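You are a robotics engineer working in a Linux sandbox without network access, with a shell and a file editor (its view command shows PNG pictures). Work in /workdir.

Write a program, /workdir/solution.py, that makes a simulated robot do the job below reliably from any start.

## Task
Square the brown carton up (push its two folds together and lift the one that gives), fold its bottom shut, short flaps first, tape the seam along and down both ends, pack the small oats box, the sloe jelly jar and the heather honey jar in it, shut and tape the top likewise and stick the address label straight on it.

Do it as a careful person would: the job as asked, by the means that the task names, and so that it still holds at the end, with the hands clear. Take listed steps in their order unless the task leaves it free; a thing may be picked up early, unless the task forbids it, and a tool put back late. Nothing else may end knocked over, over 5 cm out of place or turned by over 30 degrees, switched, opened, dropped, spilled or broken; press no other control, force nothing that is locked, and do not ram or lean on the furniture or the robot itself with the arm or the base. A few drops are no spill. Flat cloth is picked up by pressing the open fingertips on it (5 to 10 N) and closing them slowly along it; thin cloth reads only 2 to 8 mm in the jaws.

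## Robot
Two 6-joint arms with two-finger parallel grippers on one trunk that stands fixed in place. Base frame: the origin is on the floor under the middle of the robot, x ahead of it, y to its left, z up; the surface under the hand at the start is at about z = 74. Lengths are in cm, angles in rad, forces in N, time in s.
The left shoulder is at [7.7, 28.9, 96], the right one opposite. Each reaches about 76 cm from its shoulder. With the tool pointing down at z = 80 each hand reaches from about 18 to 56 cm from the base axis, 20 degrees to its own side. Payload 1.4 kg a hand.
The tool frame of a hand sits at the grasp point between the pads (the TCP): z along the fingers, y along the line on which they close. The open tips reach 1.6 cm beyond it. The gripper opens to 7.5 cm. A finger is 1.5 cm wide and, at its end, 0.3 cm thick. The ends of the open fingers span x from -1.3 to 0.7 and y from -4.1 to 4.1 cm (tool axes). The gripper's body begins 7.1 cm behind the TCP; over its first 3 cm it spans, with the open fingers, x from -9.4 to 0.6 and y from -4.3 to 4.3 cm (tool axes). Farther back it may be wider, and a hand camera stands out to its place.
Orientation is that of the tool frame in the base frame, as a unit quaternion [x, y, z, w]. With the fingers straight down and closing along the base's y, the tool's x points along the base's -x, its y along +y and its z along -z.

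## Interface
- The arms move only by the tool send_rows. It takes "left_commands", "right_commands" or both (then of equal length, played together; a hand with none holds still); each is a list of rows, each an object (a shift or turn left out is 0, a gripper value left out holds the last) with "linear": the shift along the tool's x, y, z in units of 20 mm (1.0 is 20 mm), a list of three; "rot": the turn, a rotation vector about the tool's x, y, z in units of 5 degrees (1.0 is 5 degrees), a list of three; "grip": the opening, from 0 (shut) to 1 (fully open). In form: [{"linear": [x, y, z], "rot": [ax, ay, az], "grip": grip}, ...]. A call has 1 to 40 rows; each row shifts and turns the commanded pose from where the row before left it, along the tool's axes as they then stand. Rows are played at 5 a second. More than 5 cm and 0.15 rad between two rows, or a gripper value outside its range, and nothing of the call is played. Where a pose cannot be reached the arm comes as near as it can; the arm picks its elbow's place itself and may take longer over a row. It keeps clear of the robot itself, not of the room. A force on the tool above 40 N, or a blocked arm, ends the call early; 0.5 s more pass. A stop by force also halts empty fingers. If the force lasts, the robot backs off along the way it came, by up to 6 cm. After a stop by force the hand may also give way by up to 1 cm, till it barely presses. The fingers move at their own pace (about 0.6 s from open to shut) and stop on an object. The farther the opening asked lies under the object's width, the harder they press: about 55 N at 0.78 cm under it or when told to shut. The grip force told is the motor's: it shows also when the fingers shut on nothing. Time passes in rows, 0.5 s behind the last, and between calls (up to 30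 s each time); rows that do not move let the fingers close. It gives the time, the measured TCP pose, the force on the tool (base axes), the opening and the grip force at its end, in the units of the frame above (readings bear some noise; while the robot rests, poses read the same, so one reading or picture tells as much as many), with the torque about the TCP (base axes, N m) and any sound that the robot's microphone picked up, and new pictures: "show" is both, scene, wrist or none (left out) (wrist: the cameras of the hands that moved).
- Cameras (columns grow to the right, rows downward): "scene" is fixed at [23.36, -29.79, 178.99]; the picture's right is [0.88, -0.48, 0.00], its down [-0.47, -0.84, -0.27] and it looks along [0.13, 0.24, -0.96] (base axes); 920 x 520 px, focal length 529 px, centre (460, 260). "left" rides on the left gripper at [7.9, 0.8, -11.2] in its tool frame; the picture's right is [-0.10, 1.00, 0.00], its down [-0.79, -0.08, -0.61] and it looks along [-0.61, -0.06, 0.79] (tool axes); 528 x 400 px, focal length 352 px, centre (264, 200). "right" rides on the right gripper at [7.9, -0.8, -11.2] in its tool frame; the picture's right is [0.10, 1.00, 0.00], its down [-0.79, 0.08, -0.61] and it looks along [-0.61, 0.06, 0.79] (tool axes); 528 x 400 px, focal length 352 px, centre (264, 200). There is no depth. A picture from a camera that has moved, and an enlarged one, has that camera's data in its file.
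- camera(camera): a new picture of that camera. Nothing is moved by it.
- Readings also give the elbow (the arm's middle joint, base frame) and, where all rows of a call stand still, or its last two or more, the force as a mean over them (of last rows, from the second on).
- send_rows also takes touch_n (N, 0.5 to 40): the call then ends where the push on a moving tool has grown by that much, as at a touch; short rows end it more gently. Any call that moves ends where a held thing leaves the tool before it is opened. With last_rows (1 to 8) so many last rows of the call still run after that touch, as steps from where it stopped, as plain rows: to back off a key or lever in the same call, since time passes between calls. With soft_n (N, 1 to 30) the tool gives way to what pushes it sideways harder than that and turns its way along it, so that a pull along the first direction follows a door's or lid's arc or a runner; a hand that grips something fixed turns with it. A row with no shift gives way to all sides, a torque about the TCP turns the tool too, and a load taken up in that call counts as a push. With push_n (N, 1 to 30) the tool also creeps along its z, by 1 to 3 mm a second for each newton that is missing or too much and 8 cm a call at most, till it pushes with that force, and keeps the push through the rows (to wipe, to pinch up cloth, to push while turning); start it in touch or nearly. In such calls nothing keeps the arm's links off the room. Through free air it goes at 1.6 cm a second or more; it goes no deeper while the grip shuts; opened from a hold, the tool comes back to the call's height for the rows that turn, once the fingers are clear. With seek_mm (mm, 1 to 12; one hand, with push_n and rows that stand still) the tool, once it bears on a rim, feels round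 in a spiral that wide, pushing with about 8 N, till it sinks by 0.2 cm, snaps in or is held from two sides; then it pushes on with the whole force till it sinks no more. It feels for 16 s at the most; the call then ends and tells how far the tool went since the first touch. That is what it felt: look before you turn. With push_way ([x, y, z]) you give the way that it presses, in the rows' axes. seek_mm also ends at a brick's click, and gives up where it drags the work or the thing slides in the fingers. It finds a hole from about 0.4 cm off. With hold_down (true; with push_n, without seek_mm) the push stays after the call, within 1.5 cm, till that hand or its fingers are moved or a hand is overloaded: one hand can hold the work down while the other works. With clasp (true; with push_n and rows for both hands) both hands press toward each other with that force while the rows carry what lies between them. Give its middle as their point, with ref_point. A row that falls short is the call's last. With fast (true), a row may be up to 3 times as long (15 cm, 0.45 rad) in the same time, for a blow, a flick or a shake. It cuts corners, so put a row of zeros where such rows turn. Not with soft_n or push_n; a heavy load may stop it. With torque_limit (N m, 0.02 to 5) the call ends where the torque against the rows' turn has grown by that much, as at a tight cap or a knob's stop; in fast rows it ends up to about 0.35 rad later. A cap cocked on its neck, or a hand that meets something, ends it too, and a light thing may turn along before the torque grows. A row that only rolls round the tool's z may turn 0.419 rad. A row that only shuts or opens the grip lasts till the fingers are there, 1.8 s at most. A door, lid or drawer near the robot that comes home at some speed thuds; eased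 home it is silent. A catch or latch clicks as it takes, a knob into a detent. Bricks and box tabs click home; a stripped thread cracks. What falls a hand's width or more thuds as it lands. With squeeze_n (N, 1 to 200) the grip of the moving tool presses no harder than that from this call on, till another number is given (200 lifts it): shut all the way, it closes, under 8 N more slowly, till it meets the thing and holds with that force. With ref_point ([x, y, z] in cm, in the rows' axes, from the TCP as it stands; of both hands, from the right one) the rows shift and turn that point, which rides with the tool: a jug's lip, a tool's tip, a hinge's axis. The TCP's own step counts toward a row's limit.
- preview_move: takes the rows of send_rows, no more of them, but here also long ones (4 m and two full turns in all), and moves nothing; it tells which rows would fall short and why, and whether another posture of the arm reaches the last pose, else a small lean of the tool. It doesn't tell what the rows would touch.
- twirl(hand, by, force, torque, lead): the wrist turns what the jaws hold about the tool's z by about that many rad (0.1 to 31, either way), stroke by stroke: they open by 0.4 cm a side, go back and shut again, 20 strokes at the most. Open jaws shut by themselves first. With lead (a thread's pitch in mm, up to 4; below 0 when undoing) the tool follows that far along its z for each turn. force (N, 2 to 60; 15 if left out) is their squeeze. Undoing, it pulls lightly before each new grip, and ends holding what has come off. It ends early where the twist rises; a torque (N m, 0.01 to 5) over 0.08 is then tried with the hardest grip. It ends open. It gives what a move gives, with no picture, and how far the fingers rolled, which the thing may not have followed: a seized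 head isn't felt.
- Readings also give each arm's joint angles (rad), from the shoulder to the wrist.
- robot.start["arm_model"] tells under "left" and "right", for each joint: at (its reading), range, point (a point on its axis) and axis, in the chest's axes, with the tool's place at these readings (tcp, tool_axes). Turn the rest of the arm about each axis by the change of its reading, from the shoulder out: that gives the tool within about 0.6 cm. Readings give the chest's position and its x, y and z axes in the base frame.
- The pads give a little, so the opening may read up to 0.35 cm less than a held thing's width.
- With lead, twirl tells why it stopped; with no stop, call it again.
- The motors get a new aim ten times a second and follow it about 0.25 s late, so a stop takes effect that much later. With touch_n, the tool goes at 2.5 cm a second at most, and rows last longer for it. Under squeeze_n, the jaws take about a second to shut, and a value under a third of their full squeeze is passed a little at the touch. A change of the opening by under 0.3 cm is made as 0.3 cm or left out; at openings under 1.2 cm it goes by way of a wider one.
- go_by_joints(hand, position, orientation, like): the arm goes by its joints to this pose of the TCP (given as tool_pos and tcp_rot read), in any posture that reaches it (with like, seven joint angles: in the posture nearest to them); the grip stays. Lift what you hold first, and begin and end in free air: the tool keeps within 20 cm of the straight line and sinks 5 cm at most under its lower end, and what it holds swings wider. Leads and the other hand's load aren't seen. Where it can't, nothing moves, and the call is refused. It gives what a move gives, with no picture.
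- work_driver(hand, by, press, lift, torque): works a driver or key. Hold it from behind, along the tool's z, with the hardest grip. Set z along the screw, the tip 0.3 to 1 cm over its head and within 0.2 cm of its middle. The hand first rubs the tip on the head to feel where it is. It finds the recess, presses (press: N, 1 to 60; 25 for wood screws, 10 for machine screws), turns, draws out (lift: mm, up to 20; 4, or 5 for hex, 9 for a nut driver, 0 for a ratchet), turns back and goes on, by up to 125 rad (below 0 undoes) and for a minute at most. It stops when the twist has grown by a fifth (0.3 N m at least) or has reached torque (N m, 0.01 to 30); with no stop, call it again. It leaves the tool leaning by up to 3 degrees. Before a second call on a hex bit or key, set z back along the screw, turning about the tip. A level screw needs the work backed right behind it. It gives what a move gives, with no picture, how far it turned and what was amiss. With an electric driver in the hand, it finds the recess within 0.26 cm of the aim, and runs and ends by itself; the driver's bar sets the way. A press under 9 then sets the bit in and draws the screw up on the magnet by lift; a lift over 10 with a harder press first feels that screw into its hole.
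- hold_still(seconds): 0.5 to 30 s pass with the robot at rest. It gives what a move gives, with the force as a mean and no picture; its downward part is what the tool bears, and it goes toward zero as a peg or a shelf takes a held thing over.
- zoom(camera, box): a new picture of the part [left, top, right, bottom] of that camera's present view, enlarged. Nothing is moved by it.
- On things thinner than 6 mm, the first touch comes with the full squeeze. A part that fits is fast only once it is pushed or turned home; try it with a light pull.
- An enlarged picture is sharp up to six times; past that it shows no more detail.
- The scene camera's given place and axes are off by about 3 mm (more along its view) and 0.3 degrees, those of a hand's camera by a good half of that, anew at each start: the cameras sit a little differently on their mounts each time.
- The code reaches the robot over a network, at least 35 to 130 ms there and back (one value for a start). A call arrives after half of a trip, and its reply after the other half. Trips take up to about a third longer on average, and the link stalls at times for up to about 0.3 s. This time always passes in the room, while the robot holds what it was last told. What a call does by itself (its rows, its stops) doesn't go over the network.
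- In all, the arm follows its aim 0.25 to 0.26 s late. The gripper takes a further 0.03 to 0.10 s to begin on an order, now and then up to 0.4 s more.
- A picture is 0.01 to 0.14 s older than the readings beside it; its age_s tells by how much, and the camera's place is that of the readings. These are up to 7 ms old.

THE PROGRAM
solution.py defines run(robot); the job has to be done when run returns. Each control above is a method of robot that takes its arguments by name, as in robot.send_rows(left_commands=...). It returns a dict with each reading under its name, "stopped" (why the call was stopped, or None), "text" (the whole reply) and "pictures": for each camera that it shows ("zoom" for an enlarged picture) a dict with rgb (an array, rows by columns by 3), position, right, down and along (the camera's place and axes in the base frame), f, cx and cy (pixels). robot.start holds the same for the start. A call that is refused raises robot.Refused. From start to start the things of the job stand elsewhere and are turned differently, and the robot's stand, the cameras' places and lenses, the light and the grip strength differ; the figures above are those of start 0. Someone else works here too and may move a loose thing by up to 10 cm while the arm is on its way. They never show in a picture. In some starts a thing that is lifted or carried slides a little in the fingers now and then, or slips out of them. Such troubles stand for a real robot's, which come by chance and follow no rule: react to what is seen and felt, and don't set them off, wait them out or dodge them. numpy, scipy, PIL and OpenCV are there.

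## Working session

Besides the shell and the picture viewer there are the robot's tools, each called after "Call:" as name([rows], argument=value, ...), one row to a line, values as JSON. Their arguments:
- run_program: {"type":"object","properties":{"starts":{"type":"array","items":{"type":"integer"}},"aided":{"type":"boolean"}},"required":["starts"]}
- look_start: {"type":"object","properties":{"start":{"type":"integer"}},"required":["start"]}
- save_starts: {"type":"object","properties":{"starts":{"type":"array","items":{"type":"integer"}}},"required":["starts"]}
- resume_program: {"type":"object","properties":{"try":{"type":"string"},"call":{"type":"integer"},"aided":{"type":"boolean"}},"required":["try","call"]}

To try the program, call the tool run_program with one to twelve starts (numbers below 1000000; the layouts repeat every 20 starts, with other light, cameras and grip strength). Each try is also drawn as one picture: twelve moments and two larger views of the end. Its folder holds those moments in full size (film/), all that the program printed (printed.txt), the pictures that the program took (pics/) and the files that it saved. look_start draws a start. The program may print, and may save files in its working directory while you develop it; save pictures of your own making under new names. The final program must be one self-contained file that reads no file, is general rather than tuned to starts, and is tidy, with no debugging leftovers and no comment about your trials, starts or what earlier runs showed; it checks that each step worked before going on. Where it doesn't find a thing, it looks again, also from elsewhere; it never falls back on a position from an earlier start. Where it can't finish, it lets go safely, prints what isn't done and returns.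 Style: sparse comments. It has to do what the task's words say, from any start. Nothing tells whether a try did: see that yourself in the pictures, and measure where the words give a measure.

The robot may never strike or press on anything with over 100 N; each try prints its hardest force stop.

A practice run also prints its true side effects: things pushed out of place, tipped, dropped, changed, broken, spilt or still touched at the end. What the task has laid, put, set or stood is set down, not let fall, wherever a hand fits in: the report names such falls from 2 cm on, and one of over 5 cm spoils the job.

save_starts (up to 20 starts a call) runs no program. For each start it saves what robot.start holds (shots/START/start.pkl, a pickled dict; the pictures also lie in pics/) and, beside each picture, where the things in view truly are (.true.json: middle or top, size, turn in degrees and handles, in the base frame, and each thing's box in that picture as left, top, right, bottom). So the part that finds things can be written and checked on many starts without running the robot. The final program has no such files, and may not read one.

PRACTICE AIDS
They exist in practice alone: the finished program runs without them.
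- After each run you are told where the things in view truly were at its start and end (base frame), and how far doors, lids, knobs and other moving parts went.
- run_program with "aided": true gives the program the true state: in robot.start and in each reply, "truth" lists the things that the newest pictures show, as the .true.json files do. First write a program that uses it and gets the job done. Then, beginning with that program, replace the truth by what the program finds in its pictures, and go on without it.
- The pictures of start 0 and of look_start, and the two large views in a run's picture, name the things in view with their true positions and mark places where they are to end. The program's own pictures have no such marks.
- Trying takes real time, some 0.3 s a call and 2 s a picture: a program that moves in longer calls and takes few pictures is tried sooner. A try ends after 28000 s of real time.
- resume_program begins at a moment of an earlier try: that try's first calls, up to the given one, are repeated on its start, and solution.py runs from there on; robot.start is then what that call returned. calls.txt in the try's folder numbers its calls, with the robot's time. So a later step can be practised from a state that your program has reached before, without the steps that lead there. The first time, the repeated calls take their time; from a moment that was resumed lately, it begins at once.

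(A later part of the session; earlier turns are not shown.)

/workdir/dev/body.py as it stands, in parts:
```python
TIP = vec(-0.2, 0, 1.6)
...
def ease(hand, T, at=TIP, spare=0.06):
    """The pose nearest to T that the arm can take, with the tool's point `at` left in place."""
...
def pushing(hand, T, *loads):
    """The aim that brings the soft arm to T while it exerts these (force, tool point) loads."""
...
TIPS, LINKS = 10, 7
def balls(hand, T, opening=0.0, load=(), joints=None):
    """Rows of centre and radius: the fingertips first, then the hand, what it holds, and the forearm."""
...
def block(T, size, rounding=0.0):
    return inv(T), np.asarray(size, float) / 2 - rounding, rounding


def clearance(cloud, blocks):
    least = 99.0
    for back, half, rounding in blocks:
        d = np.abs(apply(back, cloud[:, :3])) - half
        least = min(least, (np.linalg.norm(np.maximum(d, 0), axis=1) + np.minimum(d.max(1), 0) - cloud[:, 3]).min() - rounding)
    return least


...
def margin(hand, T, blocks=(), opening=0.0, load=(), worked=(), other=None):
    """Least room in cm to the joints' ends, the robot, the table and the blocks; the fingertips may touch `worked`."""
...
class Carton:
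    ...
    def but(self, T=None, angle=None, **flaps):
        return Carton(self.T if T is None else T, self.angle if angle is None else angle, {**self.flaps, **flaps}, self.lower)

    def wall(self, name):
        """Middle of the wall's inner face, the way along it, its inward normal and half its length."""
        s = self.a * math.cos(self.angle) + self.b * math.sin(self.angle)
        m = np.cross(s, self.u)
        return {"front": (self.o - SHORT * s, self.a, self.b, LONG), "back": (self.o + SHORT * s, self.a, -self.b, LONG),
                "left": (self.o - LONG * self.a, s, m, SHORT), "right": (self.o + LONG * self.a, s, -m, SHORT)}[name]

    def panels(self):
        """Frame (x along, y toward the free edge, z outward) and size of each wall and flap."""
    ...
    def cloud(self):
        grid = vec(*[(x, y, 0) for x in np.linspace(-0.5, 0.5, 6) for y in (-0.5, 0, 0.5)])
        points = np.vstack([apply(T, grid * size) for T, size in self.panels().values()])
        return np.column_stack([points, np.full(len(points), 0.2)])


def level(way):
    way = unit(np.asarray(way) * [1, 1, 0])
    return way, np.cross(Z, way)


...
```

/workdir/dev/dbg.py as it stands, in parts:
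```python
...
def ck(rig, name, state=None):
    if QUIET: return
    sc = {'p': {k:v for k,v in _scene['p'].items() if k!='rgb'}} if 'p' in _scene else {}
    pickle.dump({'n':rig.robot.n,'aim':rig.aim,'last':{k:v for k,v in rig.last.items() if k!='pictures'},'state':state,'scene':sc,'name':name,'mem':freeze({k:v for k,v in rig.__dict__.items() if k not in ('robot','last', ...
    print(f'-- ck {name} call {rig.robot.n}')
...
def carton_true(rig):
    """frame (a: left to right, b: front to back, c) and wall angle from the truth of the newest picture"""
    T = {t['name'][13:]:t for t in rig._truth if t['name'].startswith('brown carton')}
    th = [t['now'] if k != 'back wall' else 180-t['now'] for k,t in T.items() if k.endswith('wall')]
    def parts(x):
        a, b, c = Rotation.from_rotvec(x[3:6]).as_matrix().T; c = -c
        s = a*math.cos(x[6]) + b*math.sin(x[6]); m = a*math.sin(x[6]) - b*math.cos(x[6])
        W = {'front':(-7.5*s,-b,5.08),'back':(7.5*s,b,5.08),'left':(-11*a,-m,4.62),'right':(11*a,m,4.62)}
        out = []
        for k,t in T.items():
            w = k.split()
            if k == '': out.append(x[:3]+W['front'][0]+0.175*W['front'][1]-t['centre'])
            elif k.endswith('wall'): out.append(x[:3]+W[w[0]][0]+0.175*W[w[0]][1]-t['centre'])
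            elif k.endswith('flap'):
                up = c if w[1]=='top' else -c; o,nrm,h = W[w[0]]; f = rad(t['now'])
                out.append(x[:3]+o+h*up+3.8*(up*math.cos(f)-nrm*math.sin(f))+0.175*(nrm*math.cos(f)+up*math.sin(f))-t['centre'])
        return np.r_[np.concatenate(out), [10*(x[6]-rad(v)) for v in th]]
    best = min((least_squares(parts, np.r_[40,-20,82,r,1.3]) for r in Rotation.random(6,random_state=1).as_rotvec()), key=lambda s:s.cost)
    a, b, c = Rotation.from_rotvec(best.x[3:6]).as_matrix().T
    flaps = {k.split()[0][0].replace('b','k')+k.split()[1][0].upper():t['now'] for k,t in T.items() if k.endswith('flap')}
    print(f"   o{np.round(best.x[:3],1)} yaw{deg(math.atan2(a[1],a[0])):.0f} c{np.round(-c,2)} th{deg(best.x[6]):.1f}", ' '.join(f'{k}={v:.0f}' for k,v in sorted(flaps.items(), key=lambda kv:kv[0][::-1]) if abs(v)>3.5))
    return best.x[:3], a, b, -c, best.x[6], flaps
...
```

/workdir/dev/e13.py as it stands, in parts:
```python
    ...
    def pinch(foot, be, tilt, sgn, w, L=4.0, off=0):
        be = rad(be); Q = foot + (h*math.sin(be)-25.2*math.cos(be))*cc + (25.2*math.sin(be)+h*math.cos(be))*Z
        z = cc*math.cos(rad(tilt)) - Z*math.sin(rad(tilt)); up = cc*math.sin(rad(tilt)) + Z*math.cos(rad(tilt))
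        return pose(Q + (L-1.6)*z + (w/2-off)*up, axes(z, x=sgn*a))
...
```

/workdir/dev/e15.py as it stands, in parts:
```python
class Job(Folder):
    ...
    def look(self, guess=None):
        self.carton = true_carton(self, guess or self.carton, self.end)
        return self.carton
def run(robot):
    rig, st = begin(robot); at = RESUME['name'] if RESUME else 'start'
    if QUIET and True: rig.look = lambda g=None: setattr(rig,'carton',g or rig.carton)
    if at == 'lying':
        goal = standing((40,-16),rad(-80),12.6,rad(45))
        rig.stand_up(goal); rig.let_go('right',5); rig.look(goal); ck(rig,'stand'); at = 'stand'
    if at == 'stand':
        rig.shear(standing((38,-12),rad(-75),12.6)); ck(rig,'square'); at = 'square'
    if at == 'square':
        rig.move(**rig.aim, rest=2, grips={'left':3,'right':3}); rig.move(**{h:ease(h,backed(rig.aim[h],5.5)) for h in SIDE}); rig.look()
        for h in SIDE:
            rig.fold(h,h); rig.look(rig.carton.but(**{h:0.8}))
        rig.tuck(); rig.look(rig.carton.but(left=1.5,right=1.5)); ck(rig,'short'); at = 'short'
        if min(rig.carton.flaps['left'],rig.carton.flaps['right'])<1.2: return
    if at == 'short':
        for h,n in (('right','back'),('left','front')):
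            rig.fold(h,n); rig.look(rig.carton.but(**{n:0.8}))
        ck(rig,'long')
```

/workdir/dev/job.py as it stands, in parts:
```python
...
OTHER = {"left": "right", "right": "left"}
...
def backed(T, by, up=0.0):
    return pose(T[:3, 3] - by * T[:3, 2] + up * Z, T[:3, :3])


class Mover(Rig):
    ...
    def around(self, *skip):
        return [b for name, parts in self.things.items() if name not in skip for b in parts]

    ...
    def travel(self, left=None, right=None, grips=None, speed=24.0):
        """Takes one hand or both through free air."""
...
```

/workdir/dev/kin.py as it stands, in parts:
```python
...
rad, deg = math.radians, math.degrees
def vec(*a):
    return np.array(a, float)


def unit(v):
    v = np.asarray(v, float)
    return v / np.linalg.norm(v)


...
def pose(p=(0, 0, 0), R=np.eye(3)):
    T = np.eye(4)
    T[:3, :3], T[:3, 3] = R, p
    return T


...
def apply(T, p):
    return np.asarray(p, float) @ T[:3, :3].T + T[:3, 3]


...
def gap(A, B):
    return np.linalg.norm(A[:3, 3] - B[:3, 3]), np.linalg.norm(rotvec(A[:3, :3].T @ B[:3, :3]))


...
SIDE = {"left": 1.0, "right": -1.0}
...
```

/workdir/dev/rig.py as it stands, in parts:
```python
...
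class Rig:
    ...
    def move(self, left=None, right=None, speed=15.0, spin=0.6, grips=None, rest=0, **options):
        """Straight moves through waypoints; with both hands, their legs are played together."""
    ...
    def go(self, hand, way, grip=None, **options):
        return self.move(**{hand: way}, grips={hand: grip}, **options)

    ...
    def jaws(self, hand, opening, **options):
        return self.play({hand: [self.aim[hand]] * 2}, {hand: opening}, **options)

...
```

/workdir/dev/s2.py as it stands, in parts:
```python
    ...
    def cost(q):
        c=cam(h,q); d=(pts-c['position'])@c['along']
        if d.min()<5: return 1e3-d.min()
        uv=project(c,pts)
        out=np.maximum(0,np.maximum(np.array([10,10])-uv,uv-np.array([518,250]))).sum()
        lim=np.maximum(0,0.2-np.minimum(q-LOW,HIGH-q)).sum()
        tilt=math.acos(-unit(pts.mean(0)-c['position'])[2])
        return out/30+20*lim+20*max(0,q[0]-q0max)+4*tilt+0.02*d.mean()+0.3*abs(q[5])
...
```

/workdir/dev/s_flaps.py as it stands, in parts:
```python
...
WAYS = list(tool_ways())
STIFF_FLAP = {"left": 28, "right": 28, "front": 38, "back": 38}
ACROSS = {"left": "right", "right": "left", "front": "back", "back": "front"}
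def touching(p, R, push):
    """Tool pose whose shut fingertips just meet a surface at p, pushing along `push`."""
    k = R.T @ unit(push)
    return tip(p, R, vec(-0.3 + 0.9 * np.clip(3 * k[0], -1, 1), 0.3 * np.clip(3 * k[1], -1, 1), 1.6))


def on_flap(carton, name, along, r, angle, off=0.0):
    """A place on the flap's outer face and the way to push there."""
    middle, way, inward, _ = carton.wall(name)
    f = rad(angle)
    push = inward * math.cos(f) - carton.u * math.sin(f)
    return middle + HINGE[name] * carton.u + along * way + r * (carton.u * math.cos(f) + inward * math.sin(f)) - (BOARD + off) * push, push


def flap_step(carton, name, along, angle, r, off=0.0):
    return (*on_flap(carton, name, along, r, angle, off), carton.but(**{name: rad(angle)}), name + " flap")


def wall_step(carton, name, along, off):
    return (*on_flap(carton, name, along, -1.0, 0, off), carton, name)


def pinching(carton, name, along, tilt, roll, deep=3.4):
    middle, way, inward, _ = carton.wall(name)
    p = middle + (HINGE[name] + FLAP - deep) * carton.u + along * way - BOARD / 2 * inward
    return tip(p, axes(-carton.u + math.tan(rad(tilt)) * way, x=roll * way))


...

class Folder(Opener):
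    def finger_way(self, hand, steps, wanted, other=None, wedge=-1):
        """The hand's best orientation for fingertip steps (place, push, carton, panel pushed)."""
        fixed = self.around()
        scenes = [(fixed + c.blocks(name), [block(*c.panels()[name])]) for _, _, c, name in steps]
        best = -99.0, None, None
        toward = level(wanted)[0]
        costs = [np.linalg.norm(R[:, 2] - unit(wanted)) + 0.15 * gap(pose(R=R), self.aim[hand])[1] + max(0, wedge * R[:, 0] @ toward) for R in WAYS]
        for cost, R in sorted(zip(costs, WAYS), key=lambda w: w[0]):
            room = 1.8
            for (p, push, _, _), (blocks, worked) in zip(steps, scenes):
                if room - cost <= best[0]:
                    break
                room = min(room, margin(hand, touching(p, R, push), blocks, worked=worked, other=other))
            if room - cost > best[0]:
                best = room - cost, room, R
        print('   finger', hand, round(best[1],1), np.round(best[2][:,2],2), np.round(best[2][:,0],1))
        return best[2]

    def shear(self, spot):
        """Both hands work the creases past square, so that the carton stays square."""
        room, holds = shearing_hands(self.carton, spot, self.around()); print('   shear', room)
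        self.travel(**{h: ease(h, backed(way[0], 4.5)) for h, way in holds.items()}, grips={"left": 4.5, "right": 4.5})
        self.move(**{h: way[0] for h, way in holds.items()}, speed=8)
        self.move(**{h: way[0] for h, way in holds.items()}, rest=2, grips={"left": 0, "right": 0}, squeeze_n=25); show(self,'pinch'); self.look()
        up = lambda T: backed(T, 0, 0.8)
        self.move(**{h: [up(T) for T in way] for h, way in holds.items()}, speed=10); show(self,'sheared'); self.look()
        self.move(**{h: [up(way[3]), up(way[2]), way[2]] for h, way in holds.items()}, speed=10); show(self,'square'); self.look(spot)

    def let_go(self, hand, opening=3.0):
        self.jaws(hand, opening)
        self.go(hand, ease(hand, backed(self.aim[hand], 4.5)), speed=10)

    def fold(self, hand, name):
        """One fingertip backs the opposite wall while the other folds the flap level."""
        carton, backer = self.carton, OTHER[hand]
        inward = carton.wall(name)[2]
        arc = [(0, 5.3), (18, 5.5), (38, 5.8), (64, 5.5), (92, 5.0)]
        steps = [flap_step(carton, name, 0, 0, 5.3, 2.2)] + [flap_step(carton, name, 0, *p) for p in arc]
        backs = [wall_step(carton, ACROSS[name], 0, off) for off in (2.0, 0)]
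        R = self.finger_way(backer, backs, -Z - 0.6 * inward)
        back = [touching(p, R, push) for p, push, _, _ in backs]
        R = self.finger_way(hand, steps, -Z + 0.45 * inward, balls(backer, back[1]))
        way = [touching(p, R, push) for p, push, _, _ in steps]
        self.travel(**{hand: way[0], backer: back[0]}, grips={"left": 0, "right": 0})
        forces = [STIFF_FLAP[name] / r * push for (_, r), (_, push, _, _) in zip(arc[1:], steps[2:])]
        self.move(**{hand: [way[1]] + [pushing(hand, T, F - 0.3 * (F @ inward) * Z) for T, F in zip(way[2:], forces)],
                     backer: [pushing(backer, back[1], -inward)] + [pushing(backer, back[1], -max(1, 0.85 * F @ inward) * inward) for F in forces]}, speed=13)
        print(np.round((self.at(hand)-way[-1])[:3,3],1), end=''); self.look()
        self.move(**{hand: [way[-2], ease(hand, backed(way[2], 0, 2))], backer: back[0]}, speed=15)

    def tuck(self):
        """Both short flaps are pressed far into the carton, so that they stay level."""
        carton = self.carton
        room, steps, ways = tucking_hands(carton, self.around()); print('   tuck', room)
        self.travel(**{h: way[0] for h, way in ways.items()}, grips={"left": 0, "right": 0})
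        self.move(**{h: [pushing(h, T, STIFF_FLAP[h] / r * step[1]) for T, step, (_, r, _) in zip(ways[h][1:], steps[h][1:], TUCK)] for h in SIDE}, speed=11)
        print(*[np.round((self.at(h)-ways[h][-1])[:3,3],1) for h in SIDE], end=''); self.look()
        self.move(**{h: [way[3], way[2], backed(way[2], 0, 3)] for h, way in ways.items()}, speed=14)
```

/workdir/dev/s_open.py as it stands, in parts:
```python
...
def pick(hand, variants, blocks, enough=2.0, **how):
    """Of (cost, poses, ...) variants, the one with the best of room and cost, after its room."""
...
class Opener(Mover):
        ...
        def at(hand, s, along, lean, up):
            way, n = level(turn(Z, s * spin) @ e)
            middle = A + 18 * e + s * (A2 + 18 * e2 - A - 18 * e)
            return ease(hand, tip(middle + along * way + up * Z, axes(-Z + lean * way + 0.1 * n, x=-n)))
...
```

```bash
cd /workdir/dev; python3 - <<'E'
s=open('s_flaps.py').read()
i=s.index("    def finger_way("); j=s.index("    def shear(")
s=s[:i]+'''    def finger_way(self, hand, steps, cost, other=None, worked=True):
        """The hand's best orientation for fingertip steps (place, push, carton, panel pushed)."""
        fixed = self.around()
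        scenes = [(fixed + c.blocks(name), [block(*c.panels()[name])] * worked) for _, _, c, name in steps]
        best = -99.0, None, None
        for price, R in sorted(((cost(R) + 0.15 * gap(pose(R=R), self.aim[hand])[1], R) for R in WAYS), key=lambda w: w[0]):
            room = 1.8
            for (p, push, _, _), (blocks, touched) in zip(steps, scenes):
                if room - price <= best[0]:
                    break
                room = min(room, margin(hand, touching(p, R, push), blocks, worked=touched, other=other))
            if room - price > best[0]:
                best = room - price, room, R
        print('   finger', hand, round(best[1],1), np.round(best[2][:,2],2), np.round(best[2][:,0],1))
        return best[2]

'''+s[j:]
i=s.index("        inward = carton.wall(name)[2]\n        arc = [(0, 5.3)"); j=s.index("    def tuck(self):")
s=s[:i]+'''        inward, moment = carton.wall(name)[2], CREASE[name]
        backs = [wall_step(carton, ACROSS[name], 0, off) for off in (2.0, 0)]
        R = self.finger_way(backer, backs, lambda R: np.linalg.norm(R[:, 2] + unit(Z + 0.6 * inward)))
        back = [touching(p, R, push) for p, push, _, _ in backs]
        arc = [(0, 4.4), (25, 4.7), (45, 5.9), (45, 5.9), (68, 5.4), (93, 5.0)]
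        steps = [flap_step(carton, name, 0, 0, 4.4, 4.0)] + [flap_step(carton, name, 0, *p) for p in arc]
        R = self.finger_way(hand, steps, lambda R: 2 * abs(overhang(R, inward) - 0.6) + 0.5 * np.linalg.norm(R[:, 2] + Z), balls(backer, back[1]), False); print('   overhang', overhang(R, inward))
        way = [touching(p, R, push) for p, push, _, _ in steps]
        while clearance(balls(hand, way[0])[:-LINKS], [block(*carton.panels()[name + " flap"])]) < 1.5:
            way[0] = pose(-0.5 * inward) @ way[0]
        self.travel(**{hand: way[0], backer: back[0]}, grips={"left": 0, "right": 0})
        forces = [moment / 6.5 * (inward - 0.35 * Z)] * 2 + [moment / r * step[1] for (_, r), step in zip(arc[2:], steps[3:])]
        self.move(**{hand: [pose(1.5 * inward) @ way[0]] + [pushing(hand, T, F) for T, F in zip(way[1:], forces)],
                     backer: [pushing(backer, back[1], -inward)] + [pushing(backer, back[1], -max(1, 0.85 * F @ inward) * inward) for F in forces]}, speed=13)
        print(np.round((self.at(hand)-way[-1])[:3,3],1), end=''); self.look()
        self.move(**{hand: [way[-2], ease(hand, backed(way[2], 0, 3))], backer: back[0]}, speed=15)

'''+s[j:]
s=s.replace('STIFF_FLAP = {"left": 28, "right": 28, "front": 38, "back": 38}','CREASE = {"left": 33, "right": 33, "front": 45, "back": 45}').replace('STIFF_FLAP[h]','0.85 * CREASE[h]')
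s=s.replace('''def on_flap(''','''def overhang(R, way):
    """The angle by which the fingers' leading side leans ahead of their tips."""
    sides = vec(*[(x, y, -3.5) for x in (0.7, -3.6) for y in (-1.2, 1.2)]) @ R.T
    return np.arctan2(sides @ way, sides[:, 2]).max()


def on_flap(''')
open('s_flaps.py','w').write(s)
E
./build.sh kin.py rig.py body.py job.py s_open.py s_flaps.py dbg.py resume.py e15.py; python3 mock.py 7 2>&1 | cut -c1-200
```

```text
built
   finger right 1.1 [ 0.12  0.66 -0.74] [-0.5  0.7  0.5]
   finger left 1.8 [ 0.2  -0.17 -0.97] [-0.5  0.8 -0.2]
   overhang 0.6254028147743665
[-0.8  0.9 -2.4]   finger left 1.1 [ 0.12 -0.66 -0.74] [-0.5 -0.7  0.5]
   finger right 1.8 [ 0.04 -0.25 -0.97] [-0.5  0.8 -0.2]
   overhang 0.5351414133229574
[-0.3 -0.2 -1.4]   tuck [1.5, 1.5, 2.1348490885180276]
[-1.7  3.9 -1.5] [ 0.1 -2.7 -0.5]   finger left 1.1 [ 0.67  0.   -0.74] [0.6 0.5 0.6]
   finger right 1.8 [ 0.2   0.17 -0.97] [ 0.  -1.  -0.2]
   overhang 0.6108410605842607
[-1.7 -0.6 -2.5]   finger right 0.3 [ 0.04  0.25 -0.97] [-0.9 -0.5 -0.2]
   finger left 1.8 [ 0.09 -0.49 -0.87] [ 0.9  0.5 -0.2]
   overhang 0.32879629623078205
[-2.5  3.2 -5.2]mock time 46 calls 18
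```

Call:
resume_program(try="039_start7", call=44, aided=true)

```text
start 7: the program ran to its end; ended at 119 s after 18 calls; force stops 0; side effects: parcel right bottom is still touched; parcel left bottom is still touched; parcel back bottom is still touched; picture: runs/042_start7/film.png
truly, at the start (base frame, cm): brown carton middle [38.3, -16.7, 74.2], turned -110.0 degrees; small oats box middle [46.3, 27.3, 75.8], turned 80.0 degrees; brown carton inside top [34.1, -15.2, 81.8], turned -110.0 degrees; sloe jelly jar middle [28.2, 15.1, 77.1], turned -118.0 degrees; heather honey jar middle [23.0, 27.1, 77.1], turned 69.0 degrees; address label middle [45.1, 9.6, 81.5], turned -124.0 degrees; brown carton left bottom flap middle [31.5, -10.5, 74.8], turned to 0.0 degrees (shut 90.0, open 0.0); brown carton front bottom flap middle [29.9, -13.7, 74.2], turned to 0.0 degrees (shut 90.0, open 0.0); brown carton left wall middle [39.5, -13.4, 74.8], turned to 2.0 degrees (shut 90.0, open 0.0); label feeder middle [47.3, 8.1, 77.7], turned -124.0 degrees; brown carton back bottom flap middle [24.8, -27.8, 75.1], turned to 0.0 degrees (shut 90.0, open 0.0); brown carton back wall middle [33.2, -30.8, 75.1], turned to 178.0 degrees (shut 90.0, open 0.0); brown carton left top flap middle [47.5, -16.3, 74.8], turned to 0.0 degrees (shut 90.0, open 0.0); brown carton front top flap middle [46.6, -19.7, 74.2], turned to 0.0 degrees (shut 90.0, open 0.0); brown carton back top flap middle [41.6, -33.8, 75.1], turned to 0.0 degrees (shut 90.0, open 0.0)
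truly, at the end (base frame, cm): brown carton middle [31.4, -23.4, 86.6], turned 28.0 degrees; small oats box middle [46.3, 27.3, 75.8], turned 80.0 degrees; brown carton inside top [27.8, -16.7, 91.1], turned 28.0 degrees; heather honey jar middle [23.0, 27.1, 77.1], turned 69.0 degrees; address label middle [45.1, 9.6, 81.5], turned -124.0 degrees; brown carton right bottom flap middle [42.2, -10.6, 94.9], turned to 20.1 degrees (shut 90.0, open 0.0); brown carton left bottom flap middle [24.9, -21.6, 94.9], turned to 20.2 degrees (shut 90.0, open 0.0); brown carton right wall middle [43.4, -11.0, 86.6], turned to 44.9 degrees (shut 90.0, open 0.0); brown carton left wall middle [23.6, -21.2, 86.6], turned to 44.9 degrees (shut 90.0, open 0.0); brown carton back bottom flap middle [35.2, -8.0, 95.4], turned to -13.4 degrees (shut 90.0, open 0.0); brown carton front bottom flap middle [31.8, -24.2, 95.4], turned to -13.4 degrees (shut 90.0, open 0.0); brown carton back wall middle [35.6, -8.7, 86.6], turned to 135.1 degrees (shut 90.0, open 0.0); brown carton right top flap middle [43.5, -11.0, 78.2], turned to -0.7 degrees (shut 90.0, open 0.0); brown carton left top flap middle [23.6, -21.2, 78.2], turned to -1.2 degrees (shut 90.0, open 0.0); brown carton back top flap middle [35.7, -8.8, 77.8], turned to 0.6 degrees (shut 90.0, open 0.0); brown carton front top flap middle [31.4, -23.4, 77.8], turned to 0.1 degrees (shut 90.0, open 0.0)
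truly, parts that move: brown carton left bottom flap turns from 90 (shut) to 0 (open) degrees: 0 at the start, 0 to 20.2 on the way, 20.2 at the end; brown carton front bottom flap turns from 90 (shut) to 0 (open) degrees: 0 at the start, -13.4 to 0 on the way, -13.4 at the end; brown carton left wall turns from 90 (shut) to 0 (open) degrees: 2 at the start, 2 to 88.3 on the way, 44.9 at the end; brown carton back bottom flap turns from 90 (shut) to 0 (open) degrees: 0 at the start, -13.4 to 0.4 on the way, -13.4 at the end; brown carton back wall turns from 90 (shut) to 0 (open) degrees: 178 at the start, 91.7 to 178 on the way, 135.1 at the end; brown carton left top flap turns from 90 (shut) to 0 (open) degrees: 0 at the start, -1.3 to 0 on the way, -1.2 at the end; brown carton front top flap turns from 90 (shut) to 0 (open) degrees: 0 at the start, -0.2 to 0.6 on the way, 0.1 at the end; brown carton back top flap turns from 90 (shut) to 0 (open) degrees: 0 at the start, 0 to 1.4 on the way, 0.6 at the end
   o[ 38.  -12.3  86.6] yaw-74 c[-0. -0. -1.] th88.1 
   finger right 1.1 [ 0.12  0.66 -0.74] [-0.5  0.7  0.5]
   finger left 1.8 [ 0.2  -0.17 -0.97] [-0.5  0.8 -0.2]
   overhang 0.6218961961603182
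[-0.2  1.1  1.4]   o[ 37.8 -15.5  86.6] yaw-43 c[ 0.  0. -1.] th44.6 fB=-13 kB=-6 lB=19
   o[ 37.4 -15.9  86.6] yaw-46 c[-0.  0. -1.] th60.2 lB=8
   finger left 1.0 [ 0.12 -0.66 -0.74] [-0.5 -0.7  0.5]
   finger right 1.8 [ 0.26  0.   -0.97] [-0.5  0.9 -0.1]
   overhang 0.3330412284490143
[-0.8 -1.2 -0.4]   o[ 34.6 -14.1  86.6] yaw-14 c[ 0.  0. -1.] th43.1 lB=6 rB=4
   o[ 34.7 -14.   86.6] yaw-12 c[ 0. -0. -1.] th58.1 lB=6
   tuck [1.4168829879292064, -18.220952888189046, 2.46976768457123]
   ! stop at 116.7 out of reach []
[-2.1  1.8  6.4] [ 8.7 -1.4  8. ]   o[ 34.1 -14.9  86.6] yaw-6 c[-0.  0. -1.] th59.5 lB=8 rB=4
   ! stop at 119.1 out of reach []
   o[ 33.5 -16.1  86.6] yaw28 c[ 0.  0. -1.] th45.0 fB=-13 kB=-13 lB=20 rB=20
-- ck short call 62
```

```bash
cd /workdir/dev; python3 - <<'E'
s=open('s_flaps.py').read()
i=s.index("    def finger_way(")
s=s[:i]+'''    def finger_way(self, hand, steps, cost, other=None):
        """The hand's best orientation for fingertip steps (place, push, carton, panel pushed)."""
        fixed = self.around()
        raked = lambda c, name: name.endswith("flap") and c.flaps[name[:-5]] < rad(40)
        scenes = [(fixed + c.blocks(name), [] if raked(c, name) else [block(*c.panels()[name])]) for _, _, c, name in steps]
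        best = -99.0, None, None
        for price, R in sorted(((cost(R) + 0.15 * gap(pose(R=R), self.aim[hand])[1], R) for R in WAYS), key=lambda w: w[0]):
            room = 1.8
            for (p, push, _, _), (blocks, worked) in zip(steps[::-1], scenes[::-1]):
                if room - price <= best[0]:
                    break
                room = min(room, margin(hand, touching(p, R, push), blocks, worked=worked, other=other))
            if room - price > best[0]:
                best = room - price, room, R
        print('   finger', hand, round(best[1],1), np.round(best[2][:,2],2), np.round(best[2][:,0],1))
        return best[2]

'''+s[s.index("    def shear("):s.index("    def fold(")]+'''    def pinch(self, hand, name, along):
        carton, other = self.carton, self.cloud(OTHER[hand])
        variants = [(abs(tilt - 25 * SIDE[hand]) / 60 + abs(d) / 6, [pinching(carton, name, along + d, tilt, roll)])
                    for tilt in (-44, -33, -22, -10, 10, 22, 33, 44) for roll in (1, -1) for d in (0, -2, 2)]
        room, (_, (T,)) = pick(hand, variants, self.around() + carton.blocks(name, name + " flap"), opening=4.5, other=other); print('   pinch', round(room,1))
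        self.travel(**{hand: ease(hand, backed(T, 4.5))}, grips={hand: 4.5})
        self.go(hand, T, speed=8)
        self.jaws(hand, 0, squeeze_n=25)

    def raking(self, hand, name, arc, other):
        """Poses and forces of a fingertip that rakes a flap inward by its top edge and then presses it down."""
        carton = self.carton
        inward, moment = carton.wall(name)[2], CREASE[name]
        steps = [flap_step(carton, name, arc[0][2], 0, 4.4, 4.0)] + [flap_step(carton, name, along, a, r) for a, r, along in arc]
        R = self.finger_way(hand, steps, lambda R: 2 * abs(overhang(R, inward) - 0.55) + 0.5 * np.linalg.norm(R[:, 2] + Z), other); print('   overhang', overhang(R, inward))
        way = [touching(p, R, push) for p, push, _, _ in steps]
        while clearance(balls(hand, way[0])[:-LINKS], [block(*carton.panels()[name + " flap"])]) < 1.5:
            way[0] = pose(-0.5 * inward) @ way[0]
        way.insert(1, pose(1.5 * inward) @ way[0])
        return way, [0 * Z] + [moment / 6.5 * (inward - 0.35 * Z) if a < 40 else moment / r * step[1] for (a, r, _), step in zip(arc, steps[1:])]

    def fold_short(self, hand):
        """While the other hand pinches the front flap, a fingertip folds the short flap far in, so that it stays level."""
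        holder = OTHER[hand]
        held = self.at(holder)
        arc = [(0, 4.4, -4), (25, 4.7, -4), (45, 5.9, -4), (45, 5.9, -3.5), (68, 5.4, -2), (93, 4.8, 0), (125, 4.7, 0), (156, 4.8, 0), (156, 4.8, 0)]
        way, forces = self.raking(hand, hand, arc, self.cloud(holder, held))
        self.travel(**{hand: way[0]}, grips={hand: 0})
        self.move(**{hand: [pushing(hand, T, F) for T, F in zip(way[1:], forces)],
                     holder: [pushing(holder, held, -0.8 * F * [1, 1, 0] - 3 * Z) for F in forces]}, speed=11)
        print(np.round((self.at(hand)-way[-1])[:3,3],1), np.round((self.at(holder)-held)[:3,3],1), end=''); self.look()
        self.move(**{hand: [way[-3], way[-4], ease(hand, backed(way[-4], 0, 4))], holder: held}, speed=15)

    def fold_long(self, hand, name):
        """One fingertip backs the opposite wall while the other folds the flap level."""
        carton, backer = self.carton, OTHER[hand]
        inward = carton.wall(name)[2]
        backs = [wall_step(carton, ACROSS[name], 0, off) for off in (2.0, 0)]
        R = self.finger_way(backer, backs, lambda R: np.linalg.norm(R[:, 2] + unit(Z + 0.6 * inward)))
        back = [touching(p, R, push) for p, push, _, _ in backs]
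        way, forces = self.raking(hand, name, [(0, 4.4, 0), (25, 4.7, 0), (45, 5.9, 0), (45, 5.9, 0), (68, 5.4, 0), (93, 5.0, 0)], balls(backer, back[1]))
        self.travel(**{hand: way[0], backer: back[0]}, grips={"left": 0, "right": 0})
        self.move(**{hand: [pushing(hand, T, F) for T, F in zip(way[1:], forces)],
                     backer: [pushing(backer, back[1], -max(1, 0.85 * F @ inward) * inward) for F in forces]}, speed=11)
        print(np.round((self.at(hand)-way[-1])[:3,3],1), end=''); self.look()
        self.move(**{hand: [way[-2], ease(hand, backed(way[3], 0, 3))], backer: back[0]}, speed=15)
'''
i=s.index("TUCK = "); j=s.index("class Folder")
s=s[:i]+s[j:]
open('s_flaps.py','w').write(s)
s=open('e15.py').read()
i=s.index("    if at == 'square':")
s=s[:i]+'''    if at == 'square':
        rig.let_go('right'); rig.look()
        rig.fold_short('right'); rig.look(rig.carton.but(right=1.5))
        if rig.carton.flaps['right']<1.2: return
        rig.let_go('left'); rig.travel(left=ease('left',pose(-7*rig.carton.a)@rig.aim['left'])); rig.pinch('right','front',7.5); rig.look()
        rig.fold_short('left'); rig.let_go('right'); rig.look(rig.carton.but(left=1.5)); ck(rig,'short'); at = 'short'
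        if rig.carton.flaps['left']<1.2: return
    if at == 'short':
        for h,n in (('right','back'),('left','front')):
            rig.fold_long(h,n); rig.look(rig.carton.but(**{n:0.8}))
        ck(rig,'long')
'''
open('e15.py','w').write(s)
E
./build.sh kin.py rig.py body.py job.py s_open.py s_flaps.py dbg.py resume.py e15.py; python3 mock.py 7 2>&1 | cut -c1-200
```

```text
built
   finger right -0.1 [-0.13  0.22 -0.97] [-0.  -1.  -0.2]
   overhang 0.5664091944964654
[ 0.6 -3.  -0.5] [-1.6  3.8 -2.8]   pinch 2.0
   finger left 0.5 [ 0.04 -0.25 -0.97] [ 0.   1.  -0.3]
   overhang 0.5691552440618458
[-2.   4.7 -1.5] [ 0.4 -2.2 -0.6]   finger left 1.1 [ 0.67  0.   -0.74] [0.6 0.5 0.6]
   finger right 1.8 [ 0.04  0.25 -0.97] [ 0.5 -0.8 -0.2]
   overhang 0.5584073587200233
   ! tight way 0.1 ['left', 'right']
[-1.5 -0.8 -2.4]   finger right 0.3 [ 0.04  0.25 -0.97] [-0.9 -0.5 -0.2]
   finger left 1.8 [ 0.09 -0.49 -0.87] [ 0.9  0.5 -0.2]
   overhang 0.32879629623078205
[-2.5  3.2 -5.2]mock time 46 calls 23
```

Call:
resume_program(try="039_start7", call=44, aided=true)

```text
start 7: the program ran to its end; ended at 99 s after 8 calls; force stops 0; side effects: parcel right bottom is still touched; parcel front bottom is still touched; picture: runs/043_start7/film.png
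truly, at the start (base frame, cm): brown carton middle [38.3, -16.7, 74.2], turned -110.0 degrees; small oats box middle [46.3, 27.3, 75.8], turned 80.0 degrees; brown carton inside top [34.1, -15.2, 81.8], turned -110.0 degrees; sloe jelly jar middle [28.2, 15.1, 77.1], turned -118.0 degrees; heather honey jar middle [23.0, 27.1, 77.1], turned 69.0 degrees; address label middle [45.1, 9.6, 81.5], turned -124.0 degrees; brown carton left bottom flap middle [31.5, -10.5, 74.8], turned to 0.0 degrees (shut 90.0, open 0.0); brown carton front bottom flap middle [29.9, -13.7, 74.2], turned to 0.0 degrees (shut 90.0, open 0.0); brown carton left wall middle [39.5, -13.4, 74.8], turned to 2.0 degrees (shut 90.0, open 0.0); label feeder middle [47.3, 8.1, 77.7], turned -124.0 degrees; brown carton back bottom flap middle [24.8, -27.8, 75.1], turned to 0.0 degrees (shut 90.0, open 0.0); brown carton back wall middle [33.2, -30.8, 75.1], turned to 178.0 degrees (shut 90.0, open 0.0); brown carton left top flap middle [47.5, -16.3, 74.8], turned to 0.0 degrees (shut 90.0, open 0.0); brown carton front top flap middle [46.6, -19.7, 74.2], turned to 0.0 degrees (shut 90.0, open 0.0); brown carton back top flap middle [41.6, -33.8, 75.1], turned to 0.0 degrees (shut 90.0, open 0.0)
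truly, at the end (base frame, cm): brown carton middle [30.5, -13.1, 86.6], turned -72.0 degrees; small oats box middle [46.3, 27.3, 75.8], turned 80.0 degrees; address label middle [45.1, 9.6, 81.5], turned -124.0 degrees; brown carton right bottom flap middle [40.1, -18.9, 94.6], turned to 29.6 degrees (shut 90.0, open 0.0); brown carton front bottom flap middle [30.4, -13.2, 95.5], turned to -1.1 degrees (shut 90.0, open 0.0); brown carton left bottom flap middle [34.1, 0.6, 95.1], turned to 0.9 degrees (shut 90.0, open 0.0); brown carton right wall middle [40.9, -20.6, 86.6], turned to 96.5 degrees (shut 90.0, open 0.0); brown carton back bottom flap middle [44.5, -6.8, 95.5], turned to 0.4 degrees (shut 90.0, open 0.0); brown carton left wall middle [34.0, 0.7, 86.6], turned to 96.5 degrees (shut 90.0, open 0.0); brown carton back wall middle [44.5, -6.8, 86.6], turned to 83.5 degrees (shut 90.0, open 0.0); brown carton right top flap middle [40.9, -20.7, 78.2], turned to -0.7 degrees (shut 90.0, open 0.0); brown carton front top flap middle [30.5, -13.1, 77.8], turned to -0.4 degrees (shut 90.0, open 0.0); brown carton left top flap middle [34.0, 0.7, 78.2], turned to -1.2 degrees (shut 90.0, open 0.0); label feeder middle [47.3, 8.1, 77.7], turned -124.0 degrees; carton leaflet middle [75.1, -21.1, 87.3], turned -95.0 degrees; red tape gun middle [43.5, -52.5, 76.9], turned 24.0 degrees
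truly, parts that move: brown carton left bottom flap turns from 90 (shut) to 0 (open) degrees: 0 at the start, 0 to 0.9 on the way, 0.9 at the end; brown carton front bottom flap turns from 90 (shut) to 0 (open) degrees: 0 at the start, -1.7 to 0 on the way, -1.1 at the end; brown carton left wall turns from 90 (shut) to 0 (open) degrees: 2 at the start, 2 to 96.5 on the way, 96.5 at the end; brown carton back bottom flap turns from 90 (shut) to 0 (open) degrees: 0 at the start, 0 to 0.4 on the way, 0.4 at the end; brown carton back wall turns from 90 (shut) to 0 (open) degrees: 178 at the start, 83.5 to 178 on the way, 83.5 at the end; brown carton left top flap turns from 90 (shut) to 0 (open) degrees: 0 at the start, -1.3 to 0 on the way, -1.2 at the end; brown carton front top flap turns from 90 (shut) to 0 (open) degrees: 0 at the start, -1.9 to 0 on the way, -0.4 at the end; brown carton back top flap turns from 90 (shut) to 0 (open) degrees: 0 at the start, 0 to 2.7 on the way, 1 at the end
   o[ 38.  -12.8  86.7] yaw-74 c[ 0. -0. -1.] th84.8 
   finger right 0.1 [ 0.04  0.25 -0.97] [ 0.  -1.  -0.3]
   overhang 0.5842715203691354
[ 1.8 -2.4  1.9] [ 0.1  0.9 -0.1]   o[ 37.8 -10.5  86.6] yaw-73 c[-0. -0. -1.] th94.8 rB=46
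   o[ 37.5 -10.   86.6] yaw-72 c[-0.  0. -1.] th96.6 rB=30
```

```bash
cd /workdir/dev; python3 - <<'E'
s=open('s_flaps.py').read()
i=s.index("        self.move(**{hand: [pushing(hand, T, F) for T, F in zip(way[1:], forces)],\n                     holder:"); j=s.index("        self.move(**{hand: [way[-3], way[-4]")
s=s[:i]+'''        self.lead([{hand: (T, F), holder: (held, -0.9 * F * [1, 1, 0] - 3 * Z)} for T, F in zip(way[1:], forces)])
'''+s[j:]
s=s.replace("    def raking(",'''    def lead(self, steps, within=0.8, most=6.0):
        """Takes fingertips through steps of (pose, force), and learns on the way what force is lacking."""
        extra = {h: np.zeros(3) for h in SIDE}
        for step in steps:
            for _ in range(3):
                self.move(**{h: pushing(h, T, F + extra[h]) for h, (T, F) in step.items()}, speed=10)
                lags = {h: apply(T, TIP) - apply(self.at(h), TIP) for h, (T, _) in step.items()}
                c=self.carton; M=np.array([c.a,c.b,c.u]); print(*[f"{h[0]} e{np.round(M@lags[h],1)} F{np.round(M@(step[h][1]+extra[h]),1)}" for h in step], end=''); self.look()
                for h, lag in lags.items():
                    extra[h] = np.clip(0.85 * extra[h] + 1.3 * lag, -most, most)
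                if max(map(np.linalg.norm, lags.values())) < within:
                    break

    def raking(''')
s=s.replace("arc = [(0, 4.4, -4), (25, 4.7, -4), (45, 5.9, -4), (45, 5.9, -3.5), (68, 5.4, -2), (93, 4.8, 0), (125, 4.7, 0), (156, 4.8, 0), (156, 4.8, 0)]","arc = [(0, 4.4, -4.5), (25, 4.7, -4.5), (45, 5.9, -4), (68, 5.4, -2), (93, 4.8, 0), (125, 4.7, 0), (156, 4.8, 0)]")
s=s.replace("[way[-3], way[-4], ease(hand, backed(way[-4], 0, 4))]","[way[-2], way[-3], ease(hand, backed(way[-3], 0, 4))]")
open('s_flaps.py','w').write(s)
s=open('dbg.py').read()
s=s.replace('''yaw{deg(math.atan2(a[1],a[0])):.0f} c{np.round(-c,2)} th''','''yaw{deg(math.atan2(a[1],a[0])):.0f} {np.round(-c,2) if abs(c[2])<0.999 else ''} th''')
open('dbg.py','w').write(s)
E
./build.sh kin.py rig.py body.py job.py s_open.py s_flaps.py dbg.py resume.py e15.py; python3 mock.py 7 2>&1 | tail -1 | tail -c 100
```

```text
built
[-2.5  3.2 -5.2]mock time 67 calls 51
```

Call:
resume_program(try="039_start7", call=44, aided=true)

```text
start 7: the program ran to its end; ended at 118 s after 46 calls; force stops 0; side effects: parcel right bottom is still touched; parcel front bottom is still touched; picture: runs/044_start7/film.png
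truly, at the start (base frame, cm): brown carton middle [38.3, -16.7, 74.2], turned -110.0 degrees; small oats box middle [46.3, 27.3, 75.8], turned 80.0 degrees; brown carton inside top [34.1, -15.2, 81.8], turned -110.0 degrees; sloe jelly jar middle [28.2, 15.1, 77.1], turned -118.0 degrees; heather honey jar middle [23.0, 27.1, 77.1], turned 69.0 degrees; address label middle [45.1, 9.6, 81.5], turned -124.0 degrees; brown carton left bottom flap middle [31.5, -10.5, 74.8], turned to 0.0 degrees (shut 90.0, open 0.0); brown carton front bottom flap middle [29.9, -13.7, 74.2], turned to 0.0 degrees (shut 90.0, open 0.0); brown carton left wall middle [39.5, -13.4, 74.8], turned to 2.0 degrees (shut 90.0, open 0.0); label feeder middle [47.3, 8.1, 77.7], turned -124.0 degrees; brown carton back bottom flap middle [24.8, -27.8, 75.1], turned to 0.0 degrees (shut 90.0, open 0.0); brown carton back wall middle [33.2, -30.8, 75.1], turned to 178.0 degrees (shut 90.0, open 0.0); brown carton left top flap middle [47.5, -16.3, 74.8], turned to 0.0 degrees (shut 90.0, open 0.0); brown carton front top flap middle [46.6, -19.7, 74.2], turned to 0.0 degrees (shut 90.0, open 0.0); brown carton back top flap middle [41.6, -33.8, 75.1], turned to 0.0 degrees (shut 90.0, open 0.0)
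truly, at the end (base frame, cm): brown carton middle [30.6, -13.2, 86.6], turned -72.0 degrees; small oats box middle [46.3, 27.3, 75.8], turned 80.0 degrees; address label middle [45.1, 9.6, 81.5], turned -124.0 degrees; brown carton right bottom flap middle [40.3, -18.8, 94.6], turned to 30.7 degrees (shut 90.0, open 0.0); brown carton front bottom flap middle [30.6, -13.2, 95.5], turned to -1.4 degrees (shut 90.0, open 0.0); brown carton left bottom flap middle [34.2, 0.6, 95.1], turned to 0.9 degrees (shut 90.0, open 0.0); brown carton right wall middle [41.1, -20.6, 86.6], turned to 96.8 degrees (shut 90.0, open 0.0); brown carton back bottom flap middle [44.6, -6.8, 95.5], turned to 0.4 degrees (shut 90.0, open 0.0); brown carton left wall middle [34.1, 0.7, 86.6], turned to 96.8 degrees (shut 90.0, open 0.0); brown carton back wall middle [44.6, -6.8, 86.6], turned to 83.2 degrees (shut 90.0, open 0.0); brown carton right top flap middle [41.1, -20.6, 78.2], turned to -0.7 degrees (shut 90.0, open 0.0); brown carton front top flap middle [30.6, -13.2, 77.8], turned to -0.7 degrees (shut 90.0, open 0.0); brown carton left top flap middle [34.1, 0.7, 78.2], turned to -1.3 degrees (shut 90.0, open 0.0); label feeder middle [47.3, 8.1, 77.7], turned -124.0 degrees; carton leaflet middle [75.1, -21.1, 87.3], turned -95.0 degrees; red tape gun middle [43.5, -52.5, 76.9], turned 24.0 degrees
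truly, parts that move: brown carton left bottom flap turns from 90 (shut) to 0 (open) degrees: 0 at the start, 0 to 0.9 on the way, 0.9 at the end; brown carton front bottom flap turns from 90 (shut) to 0 (open) degrees: 0 at the start, -2.4 to 0 on the way, -1.4 at the end; brown carton left wall turns from 90 (shut) to 0 (open) degrees: 2 at the start, 2 to 96.8 on the way, 96.8 at the end; brown carton back bottom flap turns from 90 (shut) to 0 (open) degrees: 0 at the start, 0 to 0.4 on the way, 0.4 at the end; brown carton back wall turns from 90 (shut) to 0 (open) degrees: 178 at the start, 83.2 to 178 on the way, 83.2 at the end; brown carton left top flap turns from 90 (shut) to 0 (open) degrees: 0 at the start, -1.3 to 0 on the way, -1.3 at the end; brown carton front top flap turns from 90 (shut) to 0 (open) degrees: 0 at the start, -1.7 to 0 on the way, -0.7 at the end; brown carton back top flap turns from 90 (shut) to 0 (open) degrees: 0 at the start, 0 to 2.4 on the way, 1.5 at the end
 [ 0.04  0.25 -0.97] [ 0.  -1.  -0.3]
   overhang 0.5842715203691354
r e[-0.3  0.1 -0.1] F[0. 0. 0.] l e[ 0.1 -0.   0.1] F[-0. -0. -3.]   o[ 38.  -12.8  86.6] yaw-74  th84.7 
r e[ 1.2 -0.1  0.1] F[-5.5  0.6 -1.9] l e[-0.1  0.2 -0. ] F[ 4.6 -0.5 -2.9]   o[ 38.  -12.8  86.6] yaw-74  th84.8 rB=14
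r e[ 0.9 -0.1  0.1] F[-3.9  0.5 -1.7] l e[-0.1  0.2  0. ] F[ 4.5 -0.2 -2.9]   o[ 38.  -12.8  86.6] yaw-74  th84.8 rB=13
r e[ 0.8 -0.   0.1] F[-2.8  0.4 -1.7] l e[-0.1  0.1  0. ] F[ 4.3 -0.1 -2.9]   o[ 38.  -12.8  86.6] yaw-74  th84.8 rB=12
r e[-0.5  0.2  0.2] F[-2.1  0.4 -1.6] l e[-0.1  0.1  0. ] F[ 4.2  0.  -2.9]   o[ 38.  -12.7  86.6] yaw-74  th85.2 rB=18
r e[-1.1  0.3  0.4] F[-2.1  0.5 -3.6] l e[-0.1 -0.   0. ] F[ 3.1  0.2 -2.9]   o[ 37.9 -11.9  86.6] yaw-73  th90.8 rB=29
r e[-0.8 -0.3  0.1] F[-3.9  1.  -3.1] l e[-0.1 -0.   0. ] F[ 3.1  0.1 -2.9]   o[ 37.9 -11.9  86.6] yaw-73  th91.0 rB=31
r e[-0.3 -0.5  0. ] F[-4.8  0.5 -3.1] l e[-0.1  0.   0. ] F[ 3.1 -0.  -2.9]   o[ 37.7 -11.3  86.6] yaw-73  th95.2 rB=31
r e[-2.2 -0.1 -0.3] F[-3.4 -0.2 -5. ] l e[ 0.  -0.1  0. ] F[ 1.6  0.1 -2.9]   o[ 37.7 -11.3  86.6] yaw-73  th95.5 rB=33
r e[-1.7 -0.2 -0.3] F[-6.1 -0.3 -5.4] l e[0.2 0.  0.1] F[ 1.7 -0.  -2.9]   o[ 37.7 -10.8  86.6] yaw-73  th96.3 rB=33
r e[-1.7 -0.2 -0.3] F[-7.8 -0.4 -5.8] l e[0.2 0.  0.1] F[ 2.1 -0.  -2.8]   o[ 37.7 -10.8  86.6] yaw-72  th96.3 rB=34
r e[-2.4 -0.  -0.8] F[-6.2 -0.9 -7.3] l e[ 0.8 -0.3  0.1] F[ 0.   0.3 -2.8]   o[ 37.7 -10.1  86.6] yaw-72  th96.5 rB=36
r e[-2.4 -0.  -0.8] F[-6.4 -1.3 -8.4] l e[ 0.8 -0.2  0.1] F[ 1.  -0.1 -2.7]   o[ 37.7 -10.1  86.6] yaw-72  th96.5 rB=36
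r e[-2.4 -0.  -0.8] F[-6.5 -1.8 -9.1] l e[ 0.8 -0.1  0. ] F[ 1.8 -0.4 -2.7]   o[ 37.7 -10.1  86.6] yaw-72  th96.5 rB=36
r e[-2.7 -0.5 -1.8] F[-3.  -2.7 -8.6] l e[ 0.9 -0.1  0.1] F[-0.8 -0.  -2.7]   o[ 37.7 -10.   86.6] yaw-72  th96.4 rB=40
r e[-2.8 -0.4 -1.7] F[ -3.4  -3.7 -10.6] l e[ 0.9 -0.1  0.1] F[ 0.  -0.1 -2.6]   o[ 37.7 -10.   86.6] yaw-72  th96.5 rB=40
r e[-2.8 -0.3 -1.5] F[ -3.6  -4.3 -11.8] l e[ 0.9 -0.   0.1] F[ 0.6 -0.2 -2.5]   o[ 37.7 -10.   86.6] yaw-72  th96.4 rB=40
r e[-1.2 -0.5 -2.9] F[-1.3 -4.6 -8.8] l e[ 0.9 -0.2  0.1] F[-0.9  0.1 -2.4]   o[ 37.7 -10.   86.6] yaw-72  th96.3 rB=40
r e[-1.1 -0.5 -2.9] F[-1.3 -4.6 -8.8] l e[ 0.9 -0.2  0.1] F[-0.3 -0.  -2.4]   o[ 37.7 -10.   86.6] yaw-72  th96.3 rB=40
r e[-1.1 -0.5 -2.9] F[-1.3 -4.6 -8.8] l e[ 0.9 -0.2  0.1] F[ 0.1 -0.2 -2.3]   o[ 37.7 -10.   86.6] yaw-72  th96.3 rB=40
   o[ 37.6 -10.   86.6] yaw-72  th96.8 rB=31
```

```bash
cd /workdir/dev; python3 - <<'E'
s=open('s_flaps.py').read()
i=s.index("    def lead(")
s=s[:i]+'''    def rake(self, hand, name, arc, held):
        """A fingertip rakes a flap inward by its top edge and presses it on, while the other hand takes the push at `held`."""
        carton, holder = self.carton, OTHER[hand]
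        inward = carton.wall(name)[2]
        steps = [flap_step(carton, name, arc[0][2], 0, 4.2, 4.0)] + [flap_step(carton, name, along, a, r) for a, r, along in arc]
        R = self.finger_way(hand, steps, lambda R: 2 * abs(overhang(R, inward) - 0.85) + 0.5 * np.linalg.norm(R[:, 2] + Z), self.cloud(holder, held)); print('   overhang', overhang(R, inward))
        start, *way = [touching(p, R, push) for p, push, _, _ in steps]
        while clearance(balls(hand, start)[:-LINKS], [block(*carton.panels()[name + " flap"])]) < 1.5:
            start = pose(-0.5 * inward) @ start
        self.travel(**{hand: start}, grips={hand: 0})
        more, drift = 0.0, np.zeros(3)
        for (a, r, _), T in zip(arc, way):
            push = on_flap(carton, name, 0, r, max(35, a - 15))[1]
            for _ in range(3):
                force = (CREASE[name] * min(1, 0.4 + a / 100) / r + more) * push
                self.move(**{hand: pushing(hand, pose(drift) @ T, force), holder: pushing(holder, held, -0.9 * force * [1, 1, 0] - 2 * Z)}, speed=10)
                drift = inward * ((apply(self.at(holder), TIP) - apply(held, TIP)) @ inward)
                lag = apply(T, TIP) + drift - apply(self.at(hand), TIP)
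                print(a, np.round(np.array([inward,np.cross(Z,inward),Z])@lag,1), f'F{force@push:.1f} d{drift@inward:.1f}', end=''); self.look()
                more = np.clip(more + 1.5 * lag @ push, 0, 6)
                if lag @ push < 0.7:
                    break
        back = [pose(drift) @ T for (a, _, _), T in zip(arc, way) if a > 70][-2::-1]
        self.move(**{hand: back + [ease(hand, backed(back[-1], 0, 4))], holder: held}, speed=15)

    def fold_short(self, hand):
        """While the other hand pinches the front flap, a fingertip folds the short flap far in, so that it stays level."""
        self.rake(hand, hand, [(45, 5.9, -5), (62, 5.9, -4.5), (80, 5.5, -3.5), (100, 5.1, -2), (128, 4.9, 0), (156, 4.9, 0)], self.at(OTHER[hand]))

    def fold_long(self, hand, name):
        """One fingertip backs the opposite wall while the other folds the flap level."""
        backer, inward = OTHER[hand], self.carton.wall(name)[2]
        backs = [wall_step(self.carton, ACROSS[name], 0, off) for off in (2.0, 0)]
        R = self.finger_way(backer, backs, lambda R: np.linalg.norm(R[:, 2] + unit(Z + 0.6 * inward)))
        near, held = [touching(p, R, push) for p, push, _, _ in backs]
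        self.travel(**{backer: near}, grips={backer: 0})
        self.go(backer, held, speed=8)
        self.rake(hand, name, [(45, 5.9, 0), (62, 5.9, 0), (78, 5.6, 0), (92, 5.3, 0)], held)
        self.go(backer, near)
'''
open('s_flaps.py','w').write(s)
E
./build.sh kin.py rig.py body.py job.py s_open.py s_flaps.py dbg.py resume.py e15.py; python3 mock.py 7 2>&1 | grep -o "finger.*\|overh.*\|!.*\|MOCK.*\|pinch.*\|.*Error.*"
```

```text
built
finger right -0.5 [ 0.04  0.25 -0.97] [ 0.  -1.  -0.3]
overhang 0.588106169533836
pinch 2.0
finger left -0.4 [-0.13 -0.22 -0.97] [-0.   1.  -0.2]
overhang 0.6563721745035418
MOCK call 24 left room -0.18 [ 0.91  1.16  0.24  1.64  1.33 -0.65] [ 35.2 -10.1  92.5]
finger left 1.1 [ 0.67  0.   -0.74] [0.6 0.5 0.6]
finger right 1.8 [ 0.12  0.66 -0.74] [ 0.  -0.8 -0.7]
overhang 0.848669607617338
finger right 0.3 [ 0.04  0.25 -0.97] [-0.9 -0.5 -0.2]
finger left 1.8 [ 0.09 -0.49 -0.87] [ 0.9  0.5 -0.2]
overhang 0.32879629623078205
```

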